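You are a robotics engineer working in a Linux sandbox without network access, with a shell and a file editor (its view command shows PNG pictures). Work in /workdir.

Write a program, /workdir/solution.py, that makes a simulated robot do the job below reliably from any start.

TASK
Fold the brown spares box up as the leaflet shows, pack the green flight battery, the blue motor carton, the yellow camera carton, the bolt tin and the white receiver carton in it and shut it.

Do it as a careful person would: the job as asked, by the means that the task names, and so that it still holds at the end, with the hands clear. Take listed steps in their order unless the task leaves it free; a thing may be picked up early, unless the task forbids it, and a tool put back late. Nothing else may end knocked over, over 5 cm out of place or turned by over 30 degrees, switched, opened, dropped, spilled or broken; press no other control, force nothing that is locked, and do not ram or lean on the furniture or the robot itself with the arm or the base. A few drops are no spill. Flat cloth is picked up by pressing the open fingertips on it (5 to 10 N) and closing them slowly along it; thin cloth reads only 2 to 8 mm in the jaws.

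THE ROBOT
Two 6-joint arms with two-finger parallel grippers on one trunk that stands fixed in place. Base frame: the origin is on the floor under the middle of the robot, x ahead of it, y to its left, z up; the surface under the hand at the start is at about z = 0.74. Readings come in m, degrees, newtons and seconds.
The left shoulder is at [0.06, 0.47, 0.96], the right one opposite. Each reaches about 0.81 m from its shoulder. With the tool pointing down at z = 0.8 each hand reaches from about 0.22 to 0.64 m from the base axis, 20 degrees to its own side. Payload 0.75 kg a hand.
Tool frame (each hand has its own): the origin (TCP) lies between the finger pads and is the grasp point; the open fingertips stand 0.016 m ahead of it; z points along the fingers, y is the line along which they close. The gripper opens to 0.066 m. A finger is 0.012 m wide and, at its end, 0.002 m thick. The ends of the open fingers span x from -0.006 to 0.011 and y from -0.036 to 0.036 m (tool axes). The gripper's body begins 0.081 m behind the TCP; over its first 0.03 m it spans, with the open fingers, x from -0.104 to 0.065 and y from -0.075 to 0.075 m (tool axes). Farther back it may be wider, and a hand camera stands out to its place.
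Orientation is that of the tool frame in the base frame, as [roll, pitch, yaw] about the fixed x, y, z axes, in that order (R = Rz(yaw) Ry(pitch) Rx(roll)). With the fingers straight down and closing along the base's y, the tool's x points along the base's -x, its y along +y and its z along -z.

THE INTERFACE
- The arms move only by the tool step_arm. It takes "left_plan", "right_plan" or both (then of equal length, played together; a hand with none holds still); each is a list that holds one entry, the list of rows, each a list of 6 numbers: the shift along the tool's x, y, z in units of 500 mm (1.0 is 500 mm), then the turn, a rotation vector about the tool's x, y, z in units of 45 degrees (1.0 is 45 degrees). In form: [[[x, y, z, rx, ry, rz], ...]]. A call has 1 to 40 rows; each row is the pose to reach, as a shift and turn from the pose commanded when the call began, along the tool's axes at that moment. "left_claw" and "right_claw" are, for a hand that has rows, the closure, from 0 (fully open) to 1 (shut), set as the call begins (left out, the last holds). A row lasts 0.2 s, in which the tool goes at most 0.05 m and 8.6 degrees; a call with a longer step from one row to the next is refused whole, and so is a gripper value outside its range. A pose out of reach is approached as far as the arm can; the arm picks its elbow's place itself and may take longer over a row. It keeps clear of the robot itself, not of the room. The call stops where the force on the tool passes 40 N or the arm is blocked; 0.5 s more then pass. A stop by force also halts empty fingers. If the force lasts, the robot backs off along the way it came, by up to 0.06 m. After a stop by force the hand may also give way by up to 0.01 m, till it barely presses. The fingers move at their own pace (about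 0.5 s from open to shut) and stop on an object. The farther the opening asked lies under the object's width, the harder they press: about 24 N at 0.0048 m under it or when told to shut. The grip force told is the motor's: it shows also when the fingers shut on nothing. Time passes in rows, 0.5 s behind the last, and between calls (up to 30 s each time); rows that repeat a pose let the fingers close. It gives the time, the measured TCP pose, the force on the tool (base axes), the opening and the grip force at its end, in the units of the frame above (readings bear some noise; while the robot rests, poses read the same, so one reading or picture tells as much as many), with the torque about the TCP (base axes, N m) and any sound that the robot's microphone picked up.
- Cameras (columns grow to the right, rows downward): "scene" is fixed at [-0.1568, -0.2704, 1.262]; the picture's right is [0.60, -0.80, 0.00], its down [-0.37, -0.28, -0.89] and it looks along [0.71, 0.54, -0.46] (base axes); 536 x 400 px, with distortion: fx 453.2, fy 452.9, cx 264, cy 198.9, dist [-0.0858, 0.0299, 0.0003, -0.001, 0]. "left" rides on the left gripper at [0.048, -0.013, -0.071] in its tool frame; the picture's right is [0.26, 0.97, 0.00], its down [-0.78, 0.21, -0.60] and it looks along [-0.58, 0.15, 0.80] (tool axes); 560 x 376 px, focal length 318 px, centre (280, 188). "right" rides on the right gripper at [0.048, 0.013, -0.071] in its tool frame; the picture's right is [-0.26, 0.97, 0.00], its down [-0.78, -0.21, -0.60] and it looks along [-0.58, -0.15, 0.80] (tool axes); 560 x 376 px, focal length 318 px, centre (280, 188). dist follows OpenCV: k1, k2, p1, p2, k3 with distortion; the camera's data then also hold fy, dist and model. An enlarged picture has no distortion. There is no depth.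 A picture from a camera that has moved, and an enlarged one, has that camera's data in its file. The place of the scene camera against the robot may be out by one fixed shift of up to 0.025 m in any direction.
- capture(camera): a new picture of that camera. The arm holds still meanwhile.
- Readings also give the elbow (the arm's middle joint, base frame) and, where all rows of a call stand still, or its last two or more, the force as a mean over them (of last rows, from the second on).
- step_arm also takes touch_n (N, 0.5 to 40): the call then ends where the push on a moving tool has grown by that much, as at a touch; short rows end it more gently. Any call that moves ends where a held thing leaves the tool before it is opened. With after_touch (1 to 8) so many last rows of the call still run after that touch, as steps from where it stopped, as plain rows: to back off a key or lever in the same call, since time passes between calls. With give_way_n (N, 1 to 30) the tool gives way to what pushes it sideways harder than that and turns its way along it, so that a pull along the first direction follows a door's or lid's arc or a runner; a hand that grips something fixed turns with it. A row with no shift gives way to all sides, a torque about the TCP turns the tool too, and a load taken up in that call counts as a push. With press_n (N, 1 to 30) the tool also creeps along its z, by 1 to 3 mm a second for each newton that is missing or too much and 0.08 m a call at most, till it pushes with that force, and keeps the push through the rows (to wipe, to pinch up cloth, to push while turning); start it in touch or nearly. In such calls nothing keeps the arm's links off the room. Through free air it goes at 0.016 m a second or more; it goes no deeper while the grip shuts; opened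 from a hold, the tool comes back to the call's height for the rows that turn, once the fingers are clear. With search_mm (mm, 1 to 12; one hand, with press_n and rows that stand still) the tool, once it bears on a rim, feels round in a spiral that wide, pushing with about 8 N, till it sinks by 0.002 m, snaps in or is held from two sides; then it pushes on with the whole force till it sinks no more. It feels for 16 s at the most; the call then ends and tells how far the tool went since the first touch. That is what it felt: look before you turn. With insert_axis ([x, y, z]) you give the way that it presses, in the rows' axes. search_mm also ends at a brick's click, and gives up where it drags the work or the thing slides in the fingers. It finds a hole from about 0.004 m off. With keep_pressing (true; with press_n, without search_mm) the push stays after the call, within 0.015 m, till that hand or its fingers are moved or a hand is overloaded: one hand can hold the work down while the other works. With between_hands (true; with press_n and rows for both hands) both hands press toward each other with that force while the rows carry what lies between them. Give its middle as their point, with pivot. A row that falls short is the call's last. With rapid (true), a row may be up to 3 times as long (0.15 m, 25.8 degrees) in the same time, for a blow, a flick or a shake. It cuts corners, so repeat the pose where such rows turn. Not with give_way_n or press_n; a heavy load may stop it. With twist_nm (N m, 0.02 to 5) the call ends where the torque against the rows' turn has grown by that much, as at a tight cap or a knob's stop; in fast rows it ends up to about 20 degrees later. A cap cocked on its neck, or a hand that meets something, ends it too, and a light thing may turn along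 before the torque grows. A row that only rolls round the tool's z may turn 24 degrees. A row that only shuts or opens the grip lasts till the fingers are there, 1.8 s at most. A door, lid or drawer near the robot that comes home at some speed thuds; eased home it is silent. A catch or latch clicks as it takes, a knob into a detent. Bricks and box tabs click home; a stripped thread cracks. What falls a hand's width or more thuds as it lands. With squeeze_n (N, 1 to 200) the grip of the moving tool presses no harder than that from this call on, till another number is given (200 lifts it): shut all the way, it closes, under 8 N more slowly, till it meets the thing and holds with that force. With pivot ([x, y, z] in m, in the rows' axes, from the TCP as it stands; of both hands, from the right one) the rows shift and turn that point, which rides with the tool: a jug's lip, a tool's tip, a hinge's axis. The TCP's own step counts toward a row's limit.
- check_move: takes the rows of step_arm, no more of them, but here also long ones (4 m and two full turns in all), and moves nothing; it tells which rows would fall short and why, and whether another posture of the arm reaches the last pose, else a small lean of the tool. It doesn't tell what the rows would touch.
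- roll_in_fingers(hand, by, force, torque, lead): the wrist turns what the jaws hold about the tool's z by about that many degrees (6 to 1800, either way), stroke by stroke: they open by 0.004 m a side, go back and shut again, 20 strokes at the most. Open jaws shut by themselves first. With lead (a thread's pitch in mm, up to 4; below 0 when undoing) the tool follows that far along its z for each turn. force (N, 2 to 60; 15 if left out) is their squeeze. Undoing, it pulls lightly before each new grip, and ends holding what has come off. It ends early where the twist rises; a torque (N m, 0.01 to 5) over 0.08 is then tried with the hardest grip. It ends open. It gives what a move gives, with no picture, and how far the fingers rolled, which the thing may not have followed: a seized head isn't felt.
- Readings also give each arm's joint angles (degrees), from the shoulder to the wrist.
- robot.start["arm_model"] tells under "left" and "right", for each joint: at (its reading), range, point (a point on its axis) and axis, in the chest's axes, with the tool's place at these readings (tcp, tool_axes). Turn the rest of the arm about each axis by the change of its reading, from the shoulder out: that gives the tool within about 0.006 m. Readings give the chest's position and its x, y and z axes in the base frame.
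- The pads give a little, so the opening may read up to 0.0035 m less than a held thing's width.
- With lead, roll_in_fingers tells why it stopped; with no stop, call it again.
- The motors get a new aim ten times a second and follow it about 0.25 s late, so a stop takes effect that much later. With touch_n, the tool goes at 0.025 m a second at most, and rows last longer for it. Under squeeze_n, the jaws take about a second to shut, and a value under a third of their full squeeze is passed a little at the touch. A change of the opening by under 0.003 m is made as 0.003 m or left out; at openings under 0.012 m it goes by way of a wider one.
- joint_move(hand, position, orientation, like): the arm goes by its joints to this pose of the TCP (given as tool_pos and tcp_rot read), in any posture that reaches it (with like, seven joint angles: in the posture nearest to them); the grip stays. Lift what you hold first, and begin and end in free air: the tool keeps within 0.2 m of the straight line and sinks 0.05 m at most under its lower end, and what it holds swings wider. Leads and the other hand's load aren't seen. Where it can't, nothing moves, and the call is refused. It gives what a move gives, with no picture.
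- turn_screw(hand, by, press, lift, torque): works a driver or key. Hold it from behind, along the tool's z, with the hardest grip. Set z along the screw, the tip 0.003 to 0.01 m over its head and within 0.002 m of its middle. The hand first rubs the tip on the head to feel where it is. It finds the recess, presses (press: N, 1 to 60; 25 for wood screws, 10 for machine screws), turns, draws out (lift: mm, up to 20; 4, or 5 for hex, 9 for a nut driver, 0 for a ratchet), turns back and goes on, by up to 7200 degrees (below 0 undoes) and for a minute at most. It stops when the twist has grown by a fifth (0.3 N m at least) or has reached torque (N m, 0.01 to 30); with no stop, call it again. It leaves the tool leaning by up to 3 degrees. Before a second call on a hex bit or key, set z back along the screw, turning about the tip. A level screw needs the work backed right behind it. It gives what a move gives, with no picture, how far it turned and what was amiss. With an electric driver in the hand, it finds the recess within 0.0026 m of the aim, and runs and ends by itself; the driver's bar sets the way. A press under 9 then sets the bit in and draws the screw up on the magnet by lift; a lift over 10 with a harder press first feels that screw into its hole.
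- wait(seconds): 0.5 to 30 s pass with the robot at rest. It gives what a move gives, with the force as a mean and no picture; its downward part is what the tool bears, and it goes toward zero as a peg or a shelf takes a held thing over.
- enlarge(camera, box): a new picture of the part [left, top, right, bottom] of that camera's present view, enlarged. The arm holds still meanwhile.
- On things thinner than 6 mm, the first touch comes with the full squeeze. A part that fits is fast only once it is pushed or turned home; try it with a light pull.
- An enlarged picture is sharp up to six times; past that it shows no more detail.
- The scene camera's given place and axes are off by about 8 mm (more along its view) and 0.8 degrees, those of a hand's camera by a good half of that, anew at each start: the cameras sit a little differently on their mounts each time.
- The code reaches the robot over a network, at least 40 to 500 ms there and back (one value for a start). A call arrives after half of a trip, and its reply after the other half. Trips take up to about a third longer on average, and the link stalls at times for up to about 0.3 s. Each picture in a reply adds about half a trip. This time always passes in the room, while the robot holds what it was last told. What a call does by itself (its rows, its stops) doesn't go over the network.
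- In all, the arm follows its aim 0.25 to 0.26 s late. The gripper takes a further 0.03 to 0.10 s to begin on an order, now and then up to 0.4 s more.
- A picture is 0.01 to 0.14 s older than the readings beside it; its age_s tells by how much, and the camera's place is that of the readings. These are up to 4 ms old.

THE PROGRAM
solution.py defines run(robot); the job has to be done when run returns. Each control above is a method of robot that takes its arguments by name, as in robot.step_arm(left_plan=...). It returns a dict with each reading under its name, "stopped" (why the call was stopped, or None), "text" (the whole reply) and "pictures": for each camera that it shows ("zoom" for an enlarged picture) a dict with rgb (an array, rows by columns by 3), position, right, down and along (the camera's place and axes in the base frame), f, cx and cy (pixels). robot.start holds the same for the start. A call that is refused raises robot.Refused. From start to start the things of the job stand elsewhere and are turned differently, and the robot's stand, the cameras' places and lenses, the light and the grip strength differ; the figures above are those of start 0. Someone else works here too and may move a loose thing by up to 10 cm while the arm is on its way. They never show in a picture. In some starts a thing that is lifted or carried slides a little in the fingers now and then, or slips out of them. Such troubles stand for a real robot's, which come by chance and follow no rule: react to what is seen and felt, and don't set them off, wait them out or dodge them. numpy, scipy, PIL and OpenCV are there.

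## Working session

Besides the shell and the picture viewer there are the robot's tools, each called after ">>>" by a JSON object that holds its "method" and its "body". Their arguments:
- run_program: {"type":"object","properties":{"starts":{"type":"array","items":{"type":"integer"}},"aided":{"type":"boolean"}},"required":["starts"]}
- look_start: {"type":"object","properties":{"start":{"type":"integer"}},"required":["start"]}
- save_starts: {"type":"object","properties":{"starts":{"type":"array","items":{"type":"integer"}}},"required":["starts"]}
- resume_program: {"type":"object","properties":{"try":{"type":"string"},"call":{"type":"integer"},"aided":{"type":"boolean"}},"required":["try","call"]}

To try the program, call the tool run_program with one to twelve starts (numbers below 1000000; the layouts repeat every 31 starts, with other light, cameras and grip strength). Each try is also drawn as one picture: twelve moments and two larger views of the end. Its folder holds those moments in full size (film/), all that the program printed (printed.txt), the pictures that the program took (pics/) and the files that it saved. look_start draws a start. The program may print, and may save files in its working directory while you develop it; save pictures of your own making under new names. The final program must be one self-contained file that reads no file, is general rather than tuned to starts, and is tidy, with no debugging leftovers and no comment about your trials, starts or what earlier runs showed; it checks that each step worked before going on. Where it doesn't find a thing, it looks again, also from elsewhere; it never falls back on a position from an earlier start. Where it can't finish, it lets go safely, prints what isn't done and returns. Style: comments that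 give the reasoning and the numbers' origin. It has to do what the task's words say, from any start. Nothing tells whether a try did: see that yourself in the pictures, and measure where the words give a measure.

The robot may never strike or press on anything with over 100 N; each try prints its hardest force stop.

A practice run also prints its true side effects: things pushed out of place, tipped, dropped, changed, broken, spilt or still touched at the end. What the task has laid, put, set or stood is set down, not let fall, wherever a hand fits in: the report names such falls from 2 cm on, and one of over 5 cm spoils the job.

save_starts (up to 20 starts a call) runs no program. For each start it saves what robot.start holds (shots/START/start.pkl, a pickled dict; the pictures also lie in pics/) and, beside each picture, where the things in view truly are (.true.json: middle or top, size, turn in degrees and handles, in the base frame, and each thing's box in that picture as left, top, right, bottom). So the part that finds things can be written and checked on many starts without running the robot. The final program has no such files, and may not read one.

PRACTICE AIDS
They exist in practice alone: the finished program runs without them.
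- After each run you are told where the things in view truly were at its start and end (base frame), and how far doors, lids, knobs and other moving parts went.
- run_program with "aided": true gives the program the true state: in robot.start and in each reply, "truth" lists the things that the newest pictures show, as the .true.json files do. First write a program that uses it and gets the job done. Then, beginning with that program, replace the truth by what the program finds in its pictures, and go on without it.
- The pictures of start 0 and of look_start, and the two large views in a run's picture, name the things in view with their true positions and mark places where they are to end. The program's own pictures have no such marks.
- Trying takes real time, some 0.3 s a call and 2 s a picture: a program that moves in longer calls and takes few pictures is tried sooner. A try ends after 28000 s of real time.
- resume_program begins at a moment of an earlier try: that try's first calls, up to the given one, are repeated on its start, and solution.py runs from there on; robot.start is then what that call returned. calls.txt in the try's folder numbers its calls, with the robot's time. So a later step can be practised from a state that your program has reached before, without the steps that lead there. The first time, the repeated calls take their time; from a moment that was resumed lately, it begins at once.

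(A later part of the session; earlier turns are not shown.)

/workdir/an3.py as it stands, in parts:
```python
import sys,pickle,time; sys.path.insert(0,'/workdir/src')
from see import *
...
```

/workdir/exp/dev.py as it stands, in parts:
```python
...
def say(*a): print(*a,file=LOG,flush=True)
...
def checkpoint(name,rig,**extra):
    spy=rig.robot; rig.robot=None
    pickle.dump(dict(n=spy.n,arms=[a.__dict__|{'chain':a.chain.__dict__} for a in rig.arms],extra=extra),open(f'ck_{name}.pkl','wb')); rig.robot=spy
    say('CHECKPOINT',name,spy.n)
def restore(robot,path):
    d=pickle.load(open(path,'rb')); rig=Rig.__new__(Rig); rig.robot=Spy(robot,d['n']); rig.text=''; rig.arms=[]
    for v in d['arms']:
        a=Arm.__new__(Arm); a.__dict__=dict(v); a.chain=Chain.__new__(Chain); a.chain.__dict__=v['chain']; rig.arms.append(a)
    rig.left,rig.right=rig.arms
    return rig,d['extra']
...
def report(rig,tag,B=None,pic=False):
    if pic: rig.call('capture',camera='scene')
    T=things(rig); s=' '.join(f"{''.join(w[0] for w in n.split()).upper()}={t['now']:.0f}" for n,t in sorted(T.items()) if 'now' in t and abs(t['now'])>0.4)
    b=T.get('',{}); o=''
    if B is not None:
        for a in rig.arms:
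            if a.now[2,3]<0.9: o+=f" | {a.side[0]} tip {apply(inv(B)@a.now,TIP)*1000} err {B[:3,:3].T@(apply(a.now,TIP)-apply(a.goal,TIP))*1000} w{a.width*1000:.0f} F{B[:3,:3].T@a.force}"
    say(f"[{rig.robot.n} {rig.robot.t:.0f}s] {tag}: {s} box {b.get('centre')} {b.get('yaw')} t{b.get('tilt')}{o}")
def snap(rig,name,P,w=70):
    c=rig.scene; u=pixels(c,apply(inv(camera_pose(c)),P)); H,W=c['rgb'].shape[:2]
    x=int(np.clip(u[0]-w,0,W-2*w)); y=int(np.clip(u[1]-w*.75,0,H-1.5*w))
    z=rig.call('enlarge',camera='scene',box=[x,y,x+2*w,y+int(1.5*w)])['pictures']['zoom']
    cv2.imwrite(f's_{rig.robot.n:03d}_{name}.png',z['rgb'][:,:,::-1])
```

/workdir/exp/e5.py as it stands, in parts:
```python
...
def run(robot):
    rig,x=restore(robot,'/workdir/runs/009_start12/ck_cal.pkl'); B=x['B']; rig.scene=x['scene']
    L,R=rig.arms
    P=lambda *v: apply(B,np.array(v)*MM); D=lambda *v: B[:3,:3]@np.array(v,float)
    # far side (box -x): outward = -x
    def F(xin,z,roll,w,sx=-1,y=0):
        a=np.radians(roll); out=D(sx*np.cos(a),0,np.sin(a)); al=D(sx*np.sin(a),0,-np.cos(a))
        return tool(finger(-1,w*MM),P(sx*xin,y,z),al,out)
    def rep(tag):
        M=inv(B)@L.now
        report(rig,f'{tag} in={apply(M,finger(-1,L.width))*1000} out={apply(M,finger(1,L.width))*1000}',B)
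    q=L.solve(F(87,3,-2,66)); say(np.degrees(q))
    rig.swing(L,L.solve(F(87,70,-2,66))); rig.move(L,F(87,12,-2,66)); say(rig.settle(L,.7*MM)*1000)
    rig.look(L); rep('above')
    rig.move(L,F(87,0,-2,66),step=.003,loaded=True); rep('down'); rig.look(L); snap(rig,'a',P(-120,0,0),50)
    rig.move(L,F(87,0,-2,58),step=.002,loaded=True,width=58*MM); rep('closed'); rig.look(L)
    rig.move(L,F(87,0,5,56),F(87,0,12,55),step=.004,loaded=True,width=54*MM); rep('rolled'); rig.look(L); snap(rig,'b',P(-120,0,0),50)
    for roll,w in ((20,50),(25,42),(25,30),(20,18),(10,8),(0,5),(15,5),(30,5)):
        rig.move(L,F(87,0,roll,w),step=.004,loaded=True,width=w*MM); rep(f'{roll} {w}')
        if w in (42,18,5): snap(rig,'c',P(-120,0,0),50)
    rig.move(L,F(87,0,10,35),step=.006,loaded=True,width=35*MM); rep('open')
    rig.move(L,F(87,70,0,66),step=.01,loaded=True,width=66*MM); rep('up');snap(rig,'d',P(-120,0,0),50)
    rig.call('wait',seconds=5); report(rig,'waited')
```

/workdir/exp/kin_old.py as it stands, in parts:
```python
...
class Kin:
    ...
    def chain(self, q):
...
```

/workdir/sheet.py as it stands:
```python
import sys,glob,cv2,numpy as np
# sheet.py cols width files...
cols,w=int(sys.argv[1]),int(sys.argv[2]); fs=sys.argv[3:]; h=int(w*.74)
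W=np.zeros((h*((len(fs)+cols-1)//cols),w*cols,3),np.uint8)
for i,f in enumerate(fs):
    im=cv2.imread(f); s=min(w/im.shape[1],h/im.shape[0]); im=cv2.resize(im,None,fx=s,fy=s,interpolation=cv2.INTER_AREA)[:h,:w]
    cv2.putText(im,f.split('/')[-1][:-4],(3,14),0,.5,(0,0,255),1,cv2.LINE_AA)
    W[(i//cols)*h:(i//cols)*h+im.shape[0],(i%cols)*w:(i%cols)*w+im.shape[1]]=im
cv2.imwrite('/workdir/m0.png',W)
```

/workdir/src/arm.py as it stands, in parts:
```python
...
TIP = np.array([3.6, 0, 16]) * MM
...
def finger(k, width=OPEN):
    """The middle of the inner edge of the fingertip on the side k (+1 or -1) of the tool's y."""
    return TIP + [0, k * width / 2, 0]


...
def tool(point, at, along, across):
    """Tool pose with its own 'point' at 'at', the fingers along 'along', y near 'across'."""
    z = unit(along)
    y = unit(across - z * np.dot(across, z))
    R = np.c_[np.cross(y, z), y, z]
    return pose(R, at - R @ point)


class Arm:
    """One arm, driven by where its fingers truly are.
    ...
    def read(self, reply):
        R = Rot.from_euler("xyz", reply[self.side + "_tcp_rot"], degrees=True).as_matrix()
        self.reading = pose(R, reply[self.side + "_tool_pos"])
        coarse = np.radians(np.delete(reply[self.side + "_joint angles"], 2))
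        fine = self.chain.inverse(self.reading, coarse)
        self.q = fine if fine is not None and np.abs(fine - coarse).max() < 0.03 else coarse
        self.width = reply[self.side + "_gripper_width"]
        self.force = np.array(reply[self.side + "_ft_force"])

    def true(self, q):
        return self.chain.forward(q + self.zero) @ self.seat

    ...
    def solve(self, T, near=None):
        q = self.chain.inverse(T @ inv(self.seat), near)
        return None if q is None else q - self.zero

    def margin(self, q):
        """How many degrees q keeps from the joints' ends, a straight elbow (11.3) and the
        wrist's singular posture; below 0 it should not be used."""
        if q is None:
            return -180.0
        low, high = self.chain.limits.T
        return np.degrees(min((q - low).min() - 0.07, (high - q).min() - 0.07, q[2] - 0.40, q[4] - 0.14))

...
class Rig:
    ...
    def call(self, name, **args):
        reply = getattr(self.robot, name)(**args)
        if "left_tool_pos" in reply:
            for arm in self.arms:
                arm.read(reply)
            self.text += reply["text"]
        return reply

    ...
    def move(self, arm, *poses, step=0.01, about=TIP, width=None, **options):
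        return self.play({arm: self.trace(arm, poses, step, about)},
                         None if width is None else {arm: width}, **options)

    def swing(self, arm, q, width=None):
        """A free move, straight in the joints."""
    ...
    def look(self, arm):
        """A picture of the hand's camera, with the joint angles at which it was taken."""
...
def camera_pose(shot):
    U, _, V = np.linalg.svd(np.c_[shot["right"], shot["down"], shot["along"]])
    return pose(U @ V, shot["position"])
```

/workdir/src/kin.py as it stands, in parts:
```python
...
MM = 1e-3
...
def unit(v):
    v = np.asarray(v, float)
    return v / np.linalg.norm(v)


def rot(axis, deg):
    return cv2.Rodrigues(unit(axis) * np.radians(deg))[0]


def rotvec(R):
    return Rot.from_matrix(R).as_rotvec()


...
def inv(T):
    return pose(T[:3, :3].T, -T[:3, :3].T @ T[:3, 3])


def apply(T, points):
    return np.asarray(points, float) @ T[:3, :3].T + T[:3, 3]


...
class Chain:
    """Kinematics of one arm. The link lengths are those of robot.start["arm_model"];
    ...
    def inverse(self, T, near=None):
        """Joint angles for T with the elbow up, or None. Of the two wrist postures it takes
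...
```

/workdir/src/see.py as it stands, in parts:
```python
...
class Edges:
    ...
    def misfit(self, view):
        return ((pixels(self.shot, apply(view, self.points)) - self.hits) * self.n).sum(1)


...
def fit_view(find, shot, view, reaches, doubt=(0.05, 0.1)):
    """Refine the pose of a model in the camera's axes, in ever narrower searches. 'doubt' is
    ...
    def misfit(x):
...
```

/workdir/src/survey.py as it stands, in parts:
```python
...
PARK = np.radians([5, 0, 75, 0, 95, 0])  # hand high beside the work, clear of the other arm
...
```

View /workdir/start0/pics/000_scene.png

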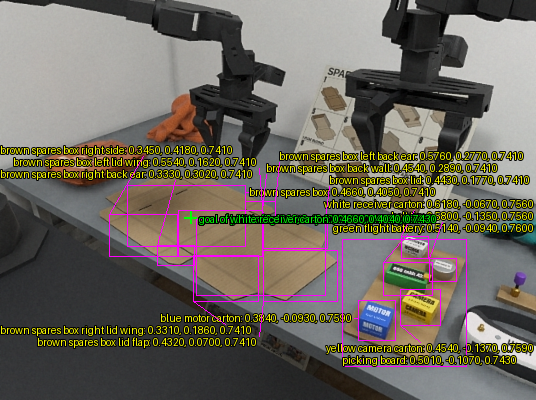

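```bash
cd /workdir && ls runs runs/011_start12 pics | head -80; cat runs/011_start12/log.txt | cut -c1-260; python3 -c "
import json
d=json.load(open('shots/12/pics/000_scene.true.json'))
for t in (d if isinstance(d,list) else d.get('things',d)): print(t)
" 2>&1 | cut -c1-330 | head -40
```

```text
pics:

runs:
003_start5
004_start15
005_start0
006_start17
006_start22
007_start18
008_start15
009_start12
010_start12
011_start12

runs/011_start12:
calls.txt
film
film.png
log.txt
pics
printed.txt
s_042_a.png
s_047_b.png
s_050_c.png
s_053_c.png
s_056_c.png
s_058_c.png
s_060_c.png
s_063_d.png
solution.py
[ 26.3  57.9  52.6   4.3  68.6 -68.3]
[1.  0.1 3.7]
[39 100s] above in=[-86.    0.2   8.3] out=[-151.9    0.2    6. ]:  box [0.445, 0.226, 0.741] 173.0 t0 | l tip [-119.     0.2    7.1] err [ 1.   0.2 -3.7] w66 F[-8.6  3.   3.1]
[40 102s] down in=[-84.   -0.5  -1.1] out=[-149.9   -0.4   -4. ]:  box [0.446, 0.226, 0.741] 173.0 t0 | l tip [-116.9   -0.5   -2.6] err [ 3.  -0.5 -1.4] w66 F[-0.5  0.   9.6]
[43 104s] closed in=[-87.    0.3  -0.3] out=[-145.1    0.4   -1.9]: LS=1 box [0.444, 0.225, 0.741] 173.0 t0 | l tip [-116.1    0.4   -1.1] err [-0.1  0.4 -0.1] w58 F[-20.5   7.   -3.3]
[45 107s] rolled in=[-88.1   0.5   0.7] out=[-140.8    0.6   12.2]: LS=1 box [0.441, 0.225, 0.741] 173.0 t0 | l tip [-114.4    0.6    6.5] err [-0.5  0.6  0.8] w54 F[-15.    5.2  -2.6]
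[48 109s] 20 50 in=[-88.3   0.7   0.9] out=[-134.8    0.8   18.5]: LS=1 box [0.441, 0.225, 0.741] 173.0 t0 | l tip [-111.5    0.7    9.7] err [-1.1  0.7  1.2] w50 F[-13.4   5.   -2.5]
[49 110s] 25 42 in=[-88.8   0.8   1.5] out=[-126.5    0.8   19.4]: LS=1 box [0.441, 0.225, 0.741] 174.0 t0 | l tip [-107.6    0.8   10.5] err [-1.6  0.8  1.6] w42 F[-13.1   5.7  -3.9]
[51 112s] 25 30 in=[-89.2   0.1   1.6] out=[-115.7    0.    14.3]: LS=1 box [0.439, 0.225, 0.741] 174.0 t0 | l tip [-102.4    0.     7.9] err [-1.8  0.   1.6] w29 F[-12.8   5.8  -3.9]
[52 113s] 20 18 in=[-88.5   0.6   0.9] out=[-105.4    0.6    7.2]: LS=1 box [0.438, 0.225, 0.741] 174.0 t0 | l tip [-96.9   0.6   4. ] err [-1.5  0.6  1. ] w18 F[11.5 -4.5  5.3]
[54 115s] 10 8 in=[-87.8  -0.4   0. ] out=[-95.7  -0.3   1.5]: LS=1 box [0.436, 0.225, 0.741] 174.0 t0 | l tip [-91.8  -0.4   0.8] err [-0.8 -0.4  0.1] w8 F[12.6 -5.3  3.3]
[55 118s] 0 5 in=[-87.   -0.3  -0.3] out=[-92.7  -0.3  -0.3]: LS=1 box [0.434, 0.225, 0.741] 174.0 t0 | l tip [-89.8  -0.3  -0.3] err [-0.3 -0.3 -0.3] w6 F[15.1 -5.5  3.2]
[57 120s] 15 5 in=[-87.1   0.6   0.7] out=[-92.6   0.6   2.2]:  box [0.435, 0.225, 0.741] 174.0 t0 | l tip [-89.9   0.6   1.4] err [-0.5  0.6  0.8] w6 F[-8.1  3.3 -4.8]
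[59 123s] 30 5 in=[-87.7   0.7   1.4] out=[-92.4   0.8   4.1]:  box [0.435, 0.225, 0.741] 174.0 t0 | l tip [-90.1   0.8   2.8] err [-0.9  0.8  1.5] w5 F[-10.3   4.2  -4.4]
[61 126s] open in=[-86.8   1.4  -0.1] out=[-120.7    1.5    6. ]:  box [0.434, 0.225, 0.741] 174.0 t0 | l tip [-103.8    1.5    3. ] err [ 0.5  1.5 -0.1] w34 F[15.5 -4.9  4.7]
[62 128s] up in=[-86.9  -0.8  68.4] out=[-152.6   -0.6   68.7]:  box [0.425, 0.226, 0.741] 174.0 t0 | l tip [-119.7   -0.7   68.6] err [ 0.3 -0.7 -1.4] w66 F[15.7 -5.3  0.5]
[64 134s] waited:  box [0.425, 0.226, 0.741] 174.0 t0
{'name': 'brown spares box', 'centre': [0.445, 0.226, 0.741], 'size': [0.193, 0.183, 0.003], 'yaw': 173.0, 'tilt': 0, 'foot_top_z': [0.74, 0.743], 'box': [222, 185, 299, 210]}
{'name': 'green flight battery', 'centre': [0.484, -0.247, 0.76], 'size': [0.075, 0.034, 0.029], 'yaw': -89.0, 'tilt': 0, 'foot_top_z': [0.746, 0.775], 'box': [316, 262, 350, 298]}
{'name': 'brown spares box inside', 'top': [0.445, 0.225, 0.743], 'size': [0.166, 0.146], 'yaw': 173.0}
{'name': 'blue motor carton', 'centre': [0.355, -0.23, 0.759], 'size': [0.044, 0.044, 0.027], 'yaw': -88.0, 'tilt': 0, 'foot_top_z': [0.746, 0.773], 'box': [238, 267, 270, 298]}
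{'name': 'yellow camera carton', 'centre': [0.419, -0.283, 0.759], 'size': [0.05, 0.036, 0.026], 'yaw': -97.0, 'tilt': 0, 'foot_top_z': [0.746, 0.772], 'box': [286, 280, 315, 313]}
{'name': 'bolt tin', 'centre': [0.544, -0.296, 0.756], 'size': [0.045, 0.044, 0.02], 'yaw': -92.0, 'tilt': 0, 'foot_top_z': [0.746, 0.766], 'box': [365, 280, 394, 306]}
{'name': 'white receiver carton', 'centre': [0.591, -0.234, 0.756], 'size': [0.042, 0.03, 0.02], 'yaw': -98.0, 'tilt': 0, 'foot_top_z': [0.746, 0.766], 'box': [376, 259, 401, 282]}
{'name': 'picking board', 'centre': [0.47, -0.259, 0.743], 'size': [0.13, 0.3, 0.006], 'yaw': -92.0, 'tilt': 0, 'foot_top_z': [0.74, 0.746], 'box': [232, 265, 431, 327]}
{'name': 'brown spares box right lid wing', 'centre': [0.306, 0.009, 0.741], 'handles': [[0.29, -0.001, 0.741]], 'moves': 'turns', 'axis': [0.12, 0.99, 0.0], 'pivot': [0.326, 0.01, 0.741], 'now': 0.0, 'shut_open': [90.0, 0.0], 'box': [201, 219, 224, 251]}
{'name': 'brown spares box right back ear', 'centre': [0.31, 0.125, 0.741], 'handles': [[0.312, 0.103, 0.741]], 'moves': 'turns', 'axis': [-0.99, 0.12, 0.0], 'pivot': [0.313, 0.153, 0.741], 'now': 0.0, 'shut_open': [90.0, 0.0], 'box': [202, 210, 221, 220]}
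{'name': 'brown spares box lid flap', 'centre': [0.405, -0.108, 0.741], 'handles': [[0.403, -0.122, 0.741]], 'moves': 'turns', 'axis': [-0.99, 0.12, 0.0], 'pivot': [0.407, -0.087, 0.741], 'now': 0.0, 'shut_open': [90.0, 0.0], 'box': [224, 248, 312, 262]}
{'name': 'brown spares box lid', 'centre': [0.418, -0.001, 0.741], 'moves': 'turns', 'axis': [-0.99, 0.12, 0.0], 'pivot': [0.428, 0.085, 0.741], 'now': 0.0, 'shut_open': [90.0, 0.0], 'box': [221, 215, 314, 252]}
{'name': 'brown spares box back wall', 'centre': [0.431, 0.11, 0.741], 'moves': 'turns', 'axis': [-0.99, 0.12, 0.0], 'pivot': [0.434, 0.135, 0.741], 'now': -0.0, 'shut_open': [90.0, 0.0], 'box': [222, 207, 302, 219]}
{'name': 'brown spares box right side', 'centre': [0.324, 0.241, 0.741], 'moves': 'turns', 'axis': [0.12, 0.99, 0.0], 'pivot': [0.349, 0.238, 0.741], 'now': 0.0, 'shut_open': [90.0, 0.0], 'box': [202, 188, 225, 211]}
{'name': 'video goggles', 'centre': [0.415, -0.49, 0.766], 'size': [0.172, 0.119, 0.052], 'yaw': -90.0, 'tilt': 0, 'foot_top_z': [0.74, 0.792], 'box': [285, 336, 409, 407]}
{'name': 'purple antenna', 'centre': [0.539, -0.46, 0.773], 'size': [0.017, 0.016, 0.046], 'yaw': -90.0, 'tilt': 0, 'foot_top_z': [0.75, 0.796], 'box': [428, 336, 447, 374]}
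```

```bash
cd /workdir && cat > exp/e6.py <<'EOF'
from dev import *
def run(robot):
    rig,x=restore(robot,'/workdir/runs/009_start12/ck_cal.pkl'); B=x['B']; rig.scene=x['scene']
    L,R=rig.arms
    P=lambda *v: apply(B,np.array(v)*MM); D=lambda *v: B[:3,:3]@np.array(v,float)
    def F(xin,z,roll,w,sx=-1,y=0):
        a=np.radians(roll); out=D(sx*np.cos(a),0,np.sin(a)); al=D(sx*np.sin(a),0,-np.cos(a))
        return tool(finger(-1,w*MM),P(sx*xin,y,z),al,out)
    def rep(tag):
        M=inv(B)@L.now
        report(rig,f'{tag} in={apply(M,finger(-1,L.width))*1000} out={apply(M,finger(1,L.width))*1000} g={rig.robot.last.get("left_grip_force")}',B)
    rig.swing(L,L.solve(F(90,70,0,66))); rig.move(L,F(91,12,0,66))
    rig.look(L); rep('above')
    rig.move(L,F(91,-6,0,66),step=.003,loaded=True); rep('down')
    rig.move(L,F(91,-6,0,58),step=.001,loaded=True,width=0,squeeze_n=7); rep('closed'); rig.look(L)
    for roll in (4,10,20,30):
        rig.move(L,F(91,-6,roll,57),step=.003,loaded=True); rep(f'{roll}')
    rig.look(L);snap(rig,'b',P(-120,0,0),50)
    rig.move(L,F(91,-6,30,66),step=.003,loaded=True,width=66*MM); rep('open')
    rig.call('wait',seconds=5); report(rig,'waited')
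    checkpoint('a',rig,**x)
EOF
./b exp/e6.py
```

```text
(no output)
```

>>> {"method": "resume_program", "body": {"try": "runs/009_start12", "call": 32, "aided": true}}

```text
start 12: the program ran to its end; ended at 115 s after 14 calls; force stops 0; side effects: spares box is still touched; picture: runs/012_start12/film.png
truly, at the start (base frame, m): brown spares box middle [0.445, 0.226, 0.741], turned 173.0 degrees; green flight battery middle [0.484, -0.247, 0.76], turned -89.0 degrees; brown spares box inside top [0.445, 0.225, 0.743], turned 173.0 degrees; blue motor carton middle [0.355, -0.23, 0.759], turned -88.0 degrees; yellow camera carton middle [0.419, -0.283, 0.759], turned -97.0 degrees; bolt tin middle [0.544, -0.296, 0.756], turned -92.0 degrees; white receiver carton middle [0.591, -0.234, 0.756], turned -98.0 degrees; picking board middle [0.47, -0.259, 0.743], turned -92.0 degrees; brown spares box right lid wing middle [0.306, 0.009, 0.741], turned to 0.0 degrees (shut 90.0, open 0.0); brown spares box right back ear middle [0.31, 0.125, 0.741], turned to 0.0 degrees (shut 90.0, open 0.0); brown spares box lid flap middle [0.405, -0.108, 0.741], turned to 0.0 degrees (shut 90.0, open 0.0); brown spares box lid middle [0.418, -0.001, 0.741], turned to 0.0 degrees (shut 90.0, open 0.0); brown spares box back wall middle [0.431, 0.11, 0.741], turned to -0.0 degrees (shut 90.0, open 0.0); brown spares box right side middle [0.324, 0.241, 0.741], turned to 0.0 degrees (shut 90.0, open 0.0); video goggles middle [0.415, -0.49, 0.766], turned -90.0 degrees; purple antenna middle [0.539, -0.46, 0.773], turned -90.0 degrees
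truly, at the end (base frame, m): brown spares box middle [0.449, 0.225, 0.741], turned 172.0 degrees; green flight battery middle [0.484, -0.247, 0.76], turned -89.0 degrees; brown spares box inside top [0.449, 0.223, 0.743], turned 172.0 degrees; blue motor carton middle [0.355, -0.23, 0.759], turned -88.0 degrees; yellow camera carton middle [0.419, -0.283, 0.759], turned -97.0 degrees; bolt tin middle [0.544, -0.296, 0.756], turned -92.0 degrees; white receiver carton middle [0.591, -0.234, 0.756], turned -98.0 degrees; brown spares box left side middle [0.571, 0.209, 0.742], turned to 0.1 degrees (shut 90.0, open 0.0); brown spares box left back ear middle [0.555, 0.093, 0.742], turned to 0.1 degrees (shut 90.0, open 0.0); brown spares box left front ear middle [0.586, 0.325, 0.742], turned to 0.0 degrees (shut 90.0, open 0.0); brown spares box back wall middle [0.434, 0.108, 0.741], turned to 0.0 degrees (shut 90.0, open 0.0); brown spares box front wall middle [0.465, 0.341, 0.742], turned to 0.0 degrees (shut 90.0, open 0.0); brown spares box wall top middle [0.469, 0.37, 0.742], turned to -0.0 degrees (shut 90.0, open 0.0); brown spares box inner wall middle [0.472, 0.398, 0.742], turned to -0.0 degrees (shut 90.0, open 0.0); brown spares box left lid wing middle [0.53, -0.021, 0.742], turned to 0.0 degrees (shut 90.0, open 0.0); brown spares box right side middle [0.328, 0.241, 0.742], turned to -0.0 degrees (shut 90.0, open 0.0)
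truly, parts that move: brown spares box right lid wing turns from 90 (shut) to 0 (open) degrees: 0 at the start, 0 to 0 on the way, 0 at the end; brown spares box right back ear turns from 90 (shut) to 0 (open) degrees: 0 at the start, 0 to 0 on the way, 0 at the end; brown spares box lid flap turns from 90 (shut) to 0 (open) degrees: 0 at the start, 0 to 0 on the way, 0 at the end; brown spares box lid turns from 90 (shut) to 0 (open) degrees: 0 at the start, 0 to 0 on the way, 0 at the end; brown spares box back wall turns from 90 (shut) to 0 (open) degrees: -0 at the start, -0 to -0 on the way, 0 at the end; brown spares box right side turns from 90 (shut) to 0 (open) degrees: 0 at the start, 0 to 0 on the way, -0 at the end; brown spares box inner wall turns from 90 (shut) to 0 (open) degrees: -0 at the start, -0 to -0 on the way, -0 at the end; brown spares box wall top turns from 90 (shut) to 0 (open) degrees: -0 at the start, -0 to -0 on the way, -0 at the end
```

```bash
cd /workdir && ./l 2 500
```

```text
runs/012_start12
[35 96s] above in=[-90.8 1.7 13.4] out=[-156.8 1.9 13.5] g=None: box [0.445, 0.226, 0.741] 173.0 t0 | l tip [-123.8 1.8 13.4] err [0.2 1.8 1.4] w66 F[-4.1 1.2 2.6]
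[36 98s] down in=[-90.3 0.9 -0.9] out=[-156.3 1.3 -1. ] g=0.0: box [0.446, 0.226, 0.741] 173.0 t0 | l tip [-123.3 1.1 -0.9] err [0.7 1.1 5.1] w66 F[20.1 -6.3 10.3]
[37 100s] closed in=[-101.7 2.1 -0.4] out=[-144. 2.2 0.2] g=0.1: box [0.453, 0.225, 0.741] 172.0 t0 | l tip [-122.8 2.1 -0.1] err [-2.8 2.1 5.9] w42 F[-19.2 7. -0.7]
[39 102s] 4 in=[-112.8 2.1 -0.1] out=[-129.8 2.2 1.2] g=0.1: box [0.458, 0.225, 0.742] 172.0 t0 | l tip [-121.3 2.1 0.5] err [-1.9 2.1 4.5] w17 F[-13.9 4.6 -3.4]
[40 103s] 10 in=[-120.4 1.7 -0.1] out=[-120.4 1.7 -0.1] g=18.1: box [0.459, 0.225, 0.741] 172.0 t0 | l tip [-120.4 1.7 -0.1] err [-1.4 1.7 1. ] w0 F[-17.3 6.4 -3.9]
[41 106s] 20 in=[-117.2 1.3 2.1] out=[-117.2 1.3 2.1] g=18.1: box [0.459, 0.226, 0.741] 172.0 t0 | l tip [-117.2 1.3 2.1] err [ 0.6 1.3 -1.6] w0 F[-14.9 6.3 -6.1]
[42 108s] 30 in=[-115.1 0.5 6. ] out=[-115.1 0.5 6. ] g=18.4: box [0.459, 0.226, 0.741] 172.0 t0 | l tip [-115.1 0.5 6. ] err [ 0.6 0.5 -2.3] w0 F[-9.2 4.7 -7.1]
[45 110s] open in=[-94.8 2. 1. ] out=[-151.4 1.6 35. ] g=0.1: box [0.449, 0.225, 0.741] 173.0 t0 | l tip [-123.1 1.8 18. ] err [-3.6 1.8 7.5] w66 F[12.4 -5.1 9.6]
[46 115s] waited: box [0.449, 0.225, 0.741] 172.0 t0
CHECKPOINT a 46
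```

```bash
cd /workdir && ls runs/012_start12/pics runs/011_start12/pics; cat runs/012_start12/calls.txt | tail -16 | cut -c1-200; python3 sheet.py 2 560 $(ls runs/012_start12/pics/*left.png | tail -3) runs/012_start12/s_*.png
```

```text
runs/011_start12/pics:
054_left.json
054_left.png
057_left.json
057_left.png
058_zoom.json
058_zoom.png
060_left.json
060_left.png
062_left.json
062_left.png
063_zoom.json
063_zoom.png
067_zoom.json
067_zoom.png
070_zoom.json
070_zoom.png
074_zoom.json
074_zoom.png
076_zoom.json
076_zoom.png
079_zoom.json
079_zoom.png
082_zoom.json
082_zoom.png

runs/012_start12/pics:
050_left.json
050_left.png
053_left.json
053_left.png
060_left.json
060_left.png
061_zoom.json
061_zoom.png
31 83.0 s capture
32 89.8 s step_arm
33 93.4 s step_arm
34 95.5 s step_arm
35 95.7 s capture
36 97.9 s step_arm
37 99.8 s step_arm
38 100.0 s capture
39 101.5 s step_arm
40 103.2 s step_arm
41 105.5 s step_arm
42 107.8 s step_arm
43 107.9 s capture
44 108.2 s enlarge
45 109.6 s step_arm
46 115.2 s wait
```

View /workdir/m0.png

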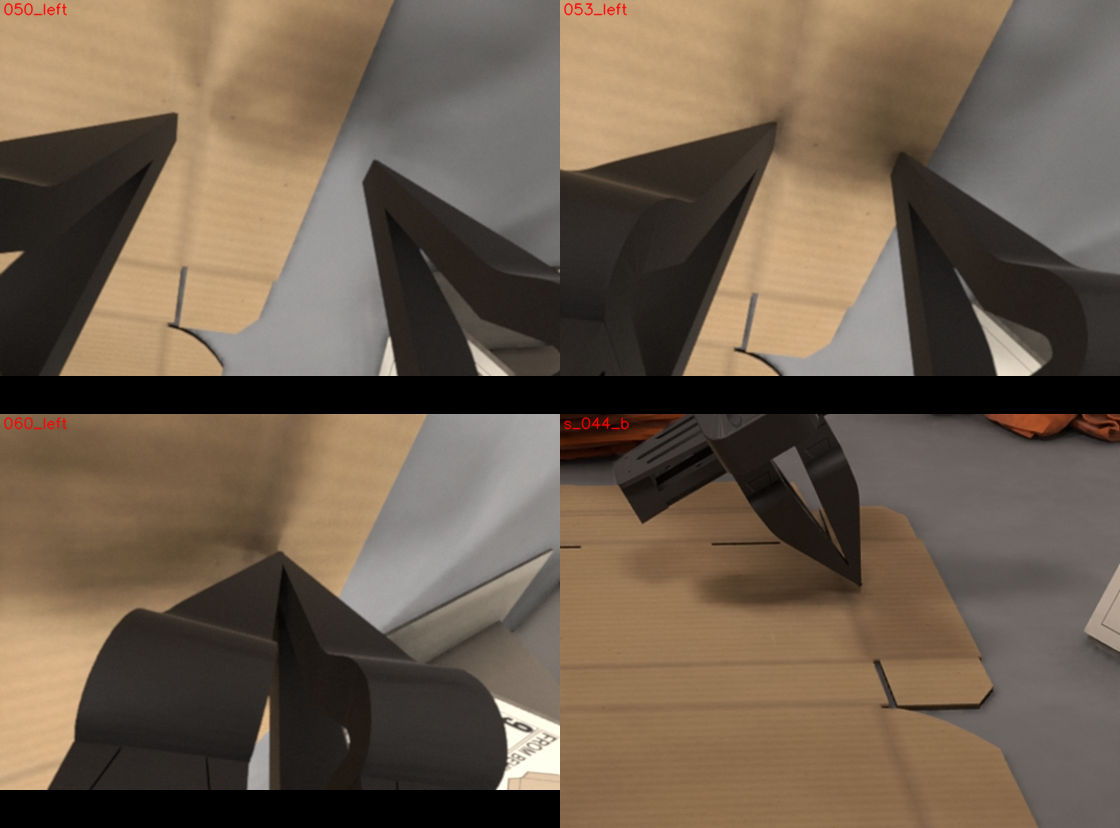

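```bash
cd /workdir && cat > exp/off.py <<'EOF'
# offline helpers
import sys,json,pickle,glob
sys.path[:0]=['/workdir/src']
from survey import *
np.set_printoptions(precision=1,suppress=True,linewidth=200)
def load_shot(png):
    s=json.load(open(png.replace('.png','.json'))); s['rgb']=cv2.imread(png)[:,:,::-1].copy(); return s
def load_arms(path):
    d=pickle.load(open(path,'rb')); out=[]
    for v in d['arms']:
        a=Arm.__new__(Arm); a.__dict__=dict(v); a.chain=Chain.__new__(Chain); a.chain.__dict__=v['chain']; out.append(a)
    return out,d['extra']
def posed(arm,s):
    s['q']=arm.chain.inverse(camera_pose(s)@inv(arm.told_mount)); s['pose']=arm.true(s['q'])@arm.mount; return s
EOF
cat > /tmp/a.py <<'EOF'
import sys; sys.path[:0]=['/workdir/exp']
from off import *
(L,R),x=load_arms('runs/009_start12/ck_cal.pkl'); B=x['B']
print(np.degrees(L.zero),L.seat[:3,3]*1000,B[:3,3]*1000)
for f,w in (('012_start12/pics/050',66),('012_start12/pics/053',42),('011_start12/pics/054',66),('011_start12/pics/057',66),('011_start12/pics/060',58),('011_start12/pics/062',54)):
    s=posed(L,load_shot(f'runs/{f}_left.png'))
    v0=inv(s['pose'])@B
    v,e=fit_view(blank_edges,s,v0,(40,20,10,5,3))
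    M0=inv(v0)@inv(L.mount); M=inv(v)@inv(L.mount)
    print(f,len(e.points),np.median(np.abs(e.misfit(v))).round(2),'model',apply(M0,finger(-1,w*MM))*1000,apply(M0,finger(1,w*MM))*1000,'seen',apply(M,finger(-1,w*MM))*1000,apply(M,finger(1,w*MM))*1000, np.degrees(rotvec(M[:3,:3]@M0[:3,:3].T)))
EOF
python3 /tmp/a.py
```

```text
[ 0.3  0.8 -0.1 -3.6  2.  -1.8] [ 0.2  1.3 -0.9] [442.1 233.8 739. ]
012_start12/pics/050 44 0.13 model [-90.4   0.4  13.2] [-156.4    0.6   13.3] seen [-91.7   5.9  14.5] [-157.6    5.9   17.7] [-0.2  2.8  0.2]
012_start12/pics/053 36 0.14 model [-101.     1.    -0.5] [-143.     1.1   -0.1] seen [-97.7   7.8  -3.7] [-139.7    7.7   -1.9] [1.1 2.  0.3]
011_start12/pics/054 43 0.12 model [-85.3  -1.    7.9] [-151.3   -1.1    5.5] seen [-88.    5.4   7.3] [-154.     5.4    7.8] [0.3 2.5 0. ]
011_start12/pics/057 39 0.11 model [-83.5  -1.8  -1.1] [-149.4   -1.7   -4.1] seen [-86.8   6.7  -3.7] [-152.8    7.1   -4.3] [ 0.8  2.  -0.1]
011_start12/pics/060 39 0.11 model [-86.3  -1.   -0.3] [-144.2   -0.9   -2. ] seen [-91.7   4.9  -3.4] [-149.7    5.4   -3.8] [ 1.1  1.3 -0.4]
011_start12/pics/062 46 0.16 model [-87.9  -0.6   0.4] [-140.7   -0.5   11.8] seen [-93.4   0.1   1.5] [-145.9    0.3   14.1] [ 0.2  1.3 -0.2]
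```

```bash
cd /workdir && cat > exp/e6.py <<'EOF'
from dev import *
def run(robot):
    rig,x=restore(robot,'/workdir/runs/009_start12/ck_cal.pkl'); B=x['B']; rig.scene=x['scene']
    L,R=rig.arms
    P=lambda *v: apply(B,np.array(v)*MM); D=lambda *v: B[:3,:3]@np.array(v,float)
    def F(xin,z,roll,w,sx=-1,y=0):
        a=np.radians(roll); out=D(sx*np.cos(a),0,np.sin(a)); al=D(sx*np.sin(a),0,-np.cos(a))
        return tool(finger(-1,w*MM),P(sx*xin,y,z),al,out)
    def rep(tag):
        M=inv(B)@L.now
        report(rig,f'{tag} in={apply(M,finger(-1,L.width))*1000} out={apply(M,finger(1,L.width))*1000} g={rig.robot.last.get("left_grip_force")}',B)
    rig.swing(L,L.solve(F(90,70,0,66))); rig.move(L,F(91,12,-3,66))
    rig.look(L); rep('above')
    rig.move(L,F(91,-7,-3,66),step=.003,loaded=True); rep('down')
    rig.move(L,F(91,-7,-3,58),step=.001,loaded=True,width=0,squeeze_n=7); rep('closed'); rig.look(L)
    for roll in (0,4,10,20,30):
        rig.move(L,F(91,-7,roll,57),step=.002,loaded=True); rep(f'{roll}')
    rig.look(L);snap(rig,'b',P(-120,0,0),50)
    rig.move(L,F(91,-7,30,66),step=.003,loaded=True,width=66*MM); rep('open')
    rig.call('wait',seconds=5); report(rig,'waited')
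    checkpoint('a',rig,**x)
EOF
./b exp/e6.py
```

```text
(no output)
```

>>> {"method": "resume_program", "body": {"try": "runs/009_start12", "call": 32, "aided": true}}

```text
start 12: the program ran to its end; ended at 119 s after 15 calls; force stops 0; side effects: spares box left side is still touched; picture: runs/013_start12/film.png
truly, at the start (base frame, m): brown spares box middle [0.445, 0.226, 0.741], turned 173.0 degrees; green flight battery middle [0.484, -0.247, 0.76], turned -89.0 degrees; brown spares box inside top [0.445, 0.225, 0.743], turned 173.0 degrees; blue motor carton middle [0.355, -0.23, 0.759], turned -88.0 degrees; yellow camera carton middle [0.419, -0.283, 0.759], turned -97.0 degrees; bolt tin middle [0.544, -0.296, 0.756], turned -92.0 degrees; white receiver carton middle [0.591, -0.234, 0.756], turned -98.0 degrees; picking board middle [0.47, -0.259, 0.743], turned -92.0 degrees; brown spares box right lid wing middle [0.306, 0.009, 0.741], turned to 0.0 degrees (shut 90.0, open 0.0); brown spares box right back ear middle [0.31, 0.125, 0.741], turned to 0.0 degrees (shut 90.0, open 0.0); brown spares box lid flap middle [0.405, -0.108, 0.741], turned to 0.0 degrees (shut 90.0, open 0.0); brown spares box lid middle [0.418, -0.001, 0.741], turned to 0.0 degrees (shut 90.0, open 0.0); brown spares box back wall middle [0.431, 0.11, 0.741], turned to -0.0 degrees (shut 90.0, open 0.0); brown spares box right side middle [0.324, 0.241, 0.741], turned to 0.0 degrees (shut 90.0, open 0.0); video goggles middle [0.415, -0.49, 0.766], turned -90.0 degrees; purple antenna middle [0.539, -0.46, 0.773], turned -90.0 degrees
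truly, at the end (base frame, m): brown spares box middle [0.433, 0.226, 0.741], turned 173.0 degrees; green flight battery middle [0.484, -0.247, 0.76], turned -89.0 degrees; brown spares box inside top [0.433, 0.224, 0.743], turned 173.0 degrees; blue motor carton middle [0.355, -0.23, 0.759], turned -88.0 degrees; yellow camera carton middle [0.419, -0.283, 0.759], turned -97.0 degrees; bolt tin middle [0.544, -0.296, 0.756], turned -92.0 degrees; white receiver carton middle [0.591, -0.234, 0.756], turned -98.0 degrees; brown spares box left side middle [0.555, 0.212, 0.741], turned to -0.0 degrees (shut 90.0, open 0.0); brown spares box left back ear middle [0.541, 0.096, 0.742], turned to 0.3 degrees (shut 90.0, open 0.0); brown spares box left front ear middle [0.568, 0.329, 0.742], turned to 0.4 degrees (shut 90.0, open 0.0); brown spares box back wall middle [0.42, 0.11, 0.741], turned to 0.0 degrees (shut 90.0, open 0.0); brown spares box front wall middle [0.447, 0.343, 0.742], turned to 0.2 degrees (shut 90.0, open 0.0); brown spares box wall top middle [0.45, 0.371, 0.742], turned to 0.0 degrees (shut 90.0, open 0.0); brown spares box inner wall middle [0.453, 0.4, 0.742], turned to 0.0 degrees (shut 90.0, open 0.0); brown spares box left lid wing middle [0.518, -0.018, 0.742], turned to 0.0 degrees (shut 90.0, open 0.0); brown spares box right side middle [0.312, 0.24, 0.742], turned to 0.0 degrees (shut 90.0, open 0.0)
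truly, parts that move: brown spares box right lid wing turns from 90 (shut) to 0 (open) degrees: 0 at the start, 0 to 0 on the way, 0 at the end; brown spares box right back ear turns from 90 (shut) to 0 (open) degrees: 0 at the start, 0 to 0 on the way, 0 at the end; brown spares box lid flap turns from 90 (shut) to 0 (open) degrees: 0 at the start, 0 to 0 on the way, 0 at the end; brown spares box lid turns from 90 (shut) to 0 (open) degrees: 0 at the start, 0 to 0 on the way, 0 at the end; brown spares box back wall turns from 90 (shut) to 0 (open) degrees: -0 at the start, -0 to -0 on the way, 0 at the end; brown spares box right side turns from 90 (shut) to 0 (open) degrees: 0 at the start, 0 to 0 on the way, 0 at the end; brown spares box inner wall turns from 90 (shut) to 0 (open) degrees: -0 at the start, -0 to -0 on the way, 0 at the end; brown spares box wall top turns from 90 (shut) to 0 (open) degrees: -0 at the start, -0 to -0 on the way, 0 at the end
```

```bash
cd /workdir && ./l 2 500
```

```text
runs/013_start12
[35 96s] above in=[-92.4 1.1 12.9] out=[-158.3 1.2 10. ] g=None: box [0.445, 0.226, 0.741] 173.0 t0 | l tip [-125.3 1.1 11.4] err [-1.4 1.1 1.2] w66 F[22. -8.2 1.2]
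[36 98s] down in=[-93.5 0.3 -1. ] out=[-159.4 0.2 -4.1] g=0.0: box [0.446, 0.226, 0.741] 173.0 t0 | l tip [-126.4 0.2 -2.6] err [-2.5 0.2 6.1] w66 F[ 4.8 -0.7 9.6]
[37 100s] closed in=[-101. 0.6 -0.5] out=[-147.1 0.6 -2.2] g=1.2: box [0.446, 0.226, 0.741] 173.0 t0 | l tip [-124.1 0.6 -1.4] err [-4.1 0.6 7.1] w46 F[-21.2 7.4 -0.4]
[39 102s] 0 in=[-112.9 1.1 -0.6] out=[-132.1 1.1 -0.4] g=0.8: box [0.441, 0.226, 0.741] 173.0 t0 | l tip [-122.5 1.1 -0.5] err [-3. 1.1 6.5] w19 F[-16.9 4.9 0.9]
[40 104s] 4 in=[-122. 2. -0.5] out=[-122. 2. -0.5] g=9.0: box [0.446, 0.225, 0.741] 173.0 t0 | l tip [-122. 2. -0.5] err [-2.6 2. 4.5] w0 F[-17.9 6.3 -1.4]
[41 106s] 10 in=[-120.8 1.7 0. ] out=[-120.8 1.7 0. ] g=8.9: box [0.445, 0.226, 0.741] 173.0 t0 | l tip [-120.8 1.7 0. ] err [-1.8 1.7 2.1] w0 F[-17.4 6.9 -4. ]
[42 108s] 20 in=[-117.6 0.5 1. ] out=[-117.6 0.5 1. ] g=9.3: box [0.444, 0.226, 0.741] 173.0 t0 | l tip [-117.6 0.5 1. ] err [ 0.2 0.5 -1.8] w0 F[-13. 5.6 -6.2]
[43 111s] 30 in=[-115. 1.2 5.1] out=[-115. 1.2 5.1] g=9.4: box [0.444, 0.226, 0.741] 173.0 t0 | l tip [-115. 1.2 5.1] err [ 0.6 1.2 -2.2] w0 F[-12.5 5.8 -7. ]
[46 113s] open in=[-94.9 2.3 1.3] out=[-150.9 2.2 35. ] g=0.1: box [0.433, 0.226, 0.741] 174.0 t0 | l tip [-122.9 2.2 18.1] err [-3.3 2.2 8.6] w65 F[11.5 -5. 10.1]
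[47 119s] waited: box [0.433, 0.226, 0.741] 173.0 t0
CHECKPOINT a 47
```

```bash
cd /workdir && cat > exp/e7.py <<'EOF'
from dev import *
def run(robot):
    rig,x=restore(robot,'/workdir/runs/009_start12/ck_cal.pkl'); B=x['B']; rig.scene=x['scene']
    L,R=rig.arms
    P=lambda *v: apply(B,np.array(v)*MM); D=lambda *v: B[:3,:3]@np.array(v,float)
    data=[]
    def rec(a,tag):
        r=rig.robot.last
        data.append(dict(tag=tag,side=a.side,cmd=a.command.copy(),q=a.q.copy(),aim=a.aim.copy(),F=np.array(r[a.side+'_ft_force']),T=np.array(r[a.side+'_wrist_torque']),now=a.now,text=r['text']))
    for a,spots in ((L,[(-90,0,0,0),(-90,0,180,0),(-90,0,90,0),(90,0,0,0),(0,-150,0,0),(0,200,0,0),(0,0,0,25),(0,0,0,-25)]),(R,[(0,200,0,0),(90,120,0,0),(-50,250,0,0),(0,280,90,0)])):
        for px,py,yaw,lean in spots:
            def F(z):
                rad=unit((P(px,py,0)-a.chain.shoulder)*[1,1,0]); t=np.cross(Z,rad)
                al=-Z*np.cos(np.radians(lean))+rad*np.sin(np.radians(lean))
                return tool(TIP,P(px,py,z),al,rot(al,yaw if yaw<180 else 170)@t)
            q=a.solve(F(50))
            if a.margin(q)<0: say('no',px,py,yaw,lean); continue
            rig.swing(a,q,width=0); rec(a,'free')
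            rig.move(a,F(12)); rec(a,'free')
            s=''
            for z in (-6,-14,-22):
                rig.move(a,F(z),step=.004,loaded=True,rest=2); rec(a,f'press{z}'); s+=f' {apply(inv(B)@a.now,TIP)*1000} Fz={a.force[2]:.0f}'
            say(a.side,px,py,yaw,lean,np.degrees(a.q).round(),s)
            rig.move(a,F(50),loaded=True); rec(a,'free')
        rig.swing(a,PARK); rec(a,'free')
    report(rig,'end')
    pickle.dump(data,open('data.pkl','wb'))
EOF
./b exp/e7.py
```

```text
(no output)
```

>>> {"method": "resume_program", "body": {"try": "runs/009_start12", "call": 32}}

```text
start 12: the program ran to its end; ended at 214 s after 56 calls; force stops 2, the hardest at 41 N; side effects: none; picture: runs/014_start12/film.png
truly, at the start (base frame, m): brown spares box middle [0.445, 0.226, 0.741], turned 173.0 degrees; green flight battery middle [0.484, -0.247, 0.76], turned -89.0 degrees; brown spares box inside top [0.445, 0.225, 0.743], turned 173.0 degrees; blue motor carton middle [0.355, -0.23, 0.759], turned -88.0 degrees; yellow camera carton middle [0.419, -0.283, 0.759], turned -97.0 degrees; bolt tin middle [0.544, -0.296, 0.756], turned -92.0 degrees; white receiver carton middle [0.591, -0.234, 0.756], turned -98.0 degrees; picking board middle [0.47, -0.259, 0.743], turned -92.0 degrees; brown spares box right lid wing middle [0.306, 0.009, 0.741], turned to 0.0 degrees (shut 90.0, open 0.0); brown spares box right back ear middle [0.31, 0.125, 0.741], turned to 0.0 degrees (shut 90.0, open 0.0); brown spares box lid flap middle [0.405, -0.108, 0.741], turned to 0.0 degrees (shut 90.0, open 0.0); brown spares box lid middle [0.418, -0.001, 0.741], turned to 0.0 degrees (shut 90.0, open 0.0); brown spares box back wall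 middle [0.431, 0.11, 0.741], turned to -0.0 degrees (shut 90.0, open 0.0); brown spares box right side middle [0.324, 0.241, 0.741], turned to 0.0 degrees (shut 90.0, open 0.0); video goggles middle [0.415, -0.49, 0.766], turned -90.0 degrees; purple antenna middle [0.539, -0.46, 0.773], turned -90.0 degrees
truly, at the end (base frame, m): brown spares box middle [0.489, 0.208, 0.742], turned 173.0 degrees; green flight battery middle [0.484, -0.247, 0.76], turned -89.0 degrees; brown spares box inside top [0.489, 0.206, 0.743], turned 173.0 degrees; blue motor carton middle [0.355, -0.23, 0.759], turned -88.0 degrees; yellow camera carton middle [0.419, -0.283, 0.759], turned -97.0 degrees; bolt tin middle [0.544, -0.296, 0.756], turned -92.0 degrees; white receiver carton middle [0.591, -0.234, 0.756], turned -98.0 degrees; purple antenna middle [0.539, -0.46, 0.773], turned -90.0 degrees; purple antenna middle [0.539, -0.52, 0.773], turned -90.0 degrees; video goggles middle [0.415, -0.49, 0.766], turned -90.0 degrees; folded orange t-shirt middle [0.443, 0.582, 0.771], turned -89.0 degrees; antenna holder middle [0.539, -0.49, 0.749], turned -90.0 degrees; brown spares box inner wall middle [0.509, 0.381, 0.742], turned to 0.4 degrees (shut 90.0, open 0.0); folded orange t-shirt middle [0.452, 0.587, 0.75], turned -91.0 degrees; brown spares box right front ear middle [0.382, 0.338, 0.742], turned to 0.3 degrees (shut 90.0, open 0.0); brown spares box wall top middle [0.506, 0.353, 0.742], turned to -0.4 degrees (shut 90.0, open 0.0)
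truly, parts that move: brown spares box right lid wing turns from 90 (shut) to 0 (open) degrees: 0 at the start, 0 to 0.3 on the way, 0.3 at the end; brown spares box right back ear turns from 90 (shut) to 0 (open) degrees: 0 at the start, 0 to 0.5 on the way, 0.4 at the end; brown spares box lid flap turns from 90 (shut) to 0 (open) degrees: 0 at the start, 0 to 0.1 on the way, 0.1 at the end; brown spares box lid turns from 90 (shut) to 0 (open) degrees: 0 at the start, 0 to 0 on the way, 0 at the end; brown spares box back wall turns from 90 (shut) to 0 (open) degrees: -0 at the start, -0 to 0.1 on the way, -0 at the end; brown spares box right side turns from 90 (shut) to 0 (open) degrees: 0 at the start, 0 to 0.2 on the way, 0.1 at the end; brown spares box inner wall turns from 90 (shut) to 0 (open) degrees: -0 at the start, -0 to 0.8 on the way, 0.4 at the end; brown spares box wall top turns from 90 (shut) to 0 (open) degrees: -0 at the start, -0.6 to -0 on the way, -0.4 at the end
```

```bash
cd /workdir && ./l 2 500
```

```text
runs/014_start12
left -90 0 0 0 [27. 52. 66. 4. 58. 2.] [-88.6 0.5 -0.7] Fz=11 [-94.4 2.4 -0.8] Fz=17 [-97.3 3.4 -1.2] Fz=23
left -90 0 180 0 [ 27. 50. 69. 3. 56. -168.] [-90.1 0.4 -0.9] Fz=11 [-93.3 1.4 -0.9] Fz=16 [-98.5 3.5 -1.1] Fz=22
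left -90 0 90 0 [ 28. 51. 68. 3. 57. -88.] [-90.5 0.9 -0.9] Fz=12 [-93.1 2.1 -1. ] Fz=17 [-98.8 4.3 -1.2] Fz=22
 STOP 54 stopped in row 4 (left hand): the force on the tool passed its limit at 41 N (the readings are from after the stop); the commanded pose is now the mea
 STOP 55 stopped in row 7 (left hand): the force on the tool passed its limit at 40 N (the readings are from after the stop); the commanded pose is now the mea
left 90 0 0 0 [ 37. 27. 115. 4. 32. 1.] [90.6 0.9 0.9] Fz=26 [88.3 2.1 1.6] Fz=1 [81.9 6. 1.6] Fz=4
left 0 -150 0 0 [ 12. 32. 106. 6. 36. -1.] [ -2.2 -145.8 -0.4] Fz=11 [ -5.1 -145.4 -0.9] Fz=24 [ -10.4 -144.8 -0.9] Fz=32
left 0 200 0 0 [50. 58. 53. 3. 63. 2.] [ -1.5 202.2 5.7] Fz=2 [ -4.5 205.2 1.6] Fz=4 [ -6.8 207.2 1.4] Fz=10
 TXT 73 left hand out of reach, approached as far as the arm can: row 2 (row 2: the arm can't take that pose from this posture; short by 0.003 m and 0.0 degrees)
left 0 0 0 25 [ 32. 30. 118. 28. 1. -22.] [-3.8 7.8 3.3] Fz=12 [-8.9 10.2 5.1] Fz=20 [-11.6 10.9 4.3] Fz=25
left 0 0 0 -25 [31. 54. 64. 4. 81. 1.] [-5.5 3.5 8. ] Fz=4 [-5.2 3.7 2.1] Fz=10 [-7.4 4.6 1.9] Fz=17
no 0 200 0 0
no 90 120 0 0
no -50 250 0 0
right 0 280 90 0 [50. 55. 59. 1. 64. 87.] [ 1. 278.3 2. ] Fz=14 [ -1.6 274. 1.8] Fz=19 [ -4.1 269. 1.6] Fz=22
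[88 214s] end: box None None tNone
```

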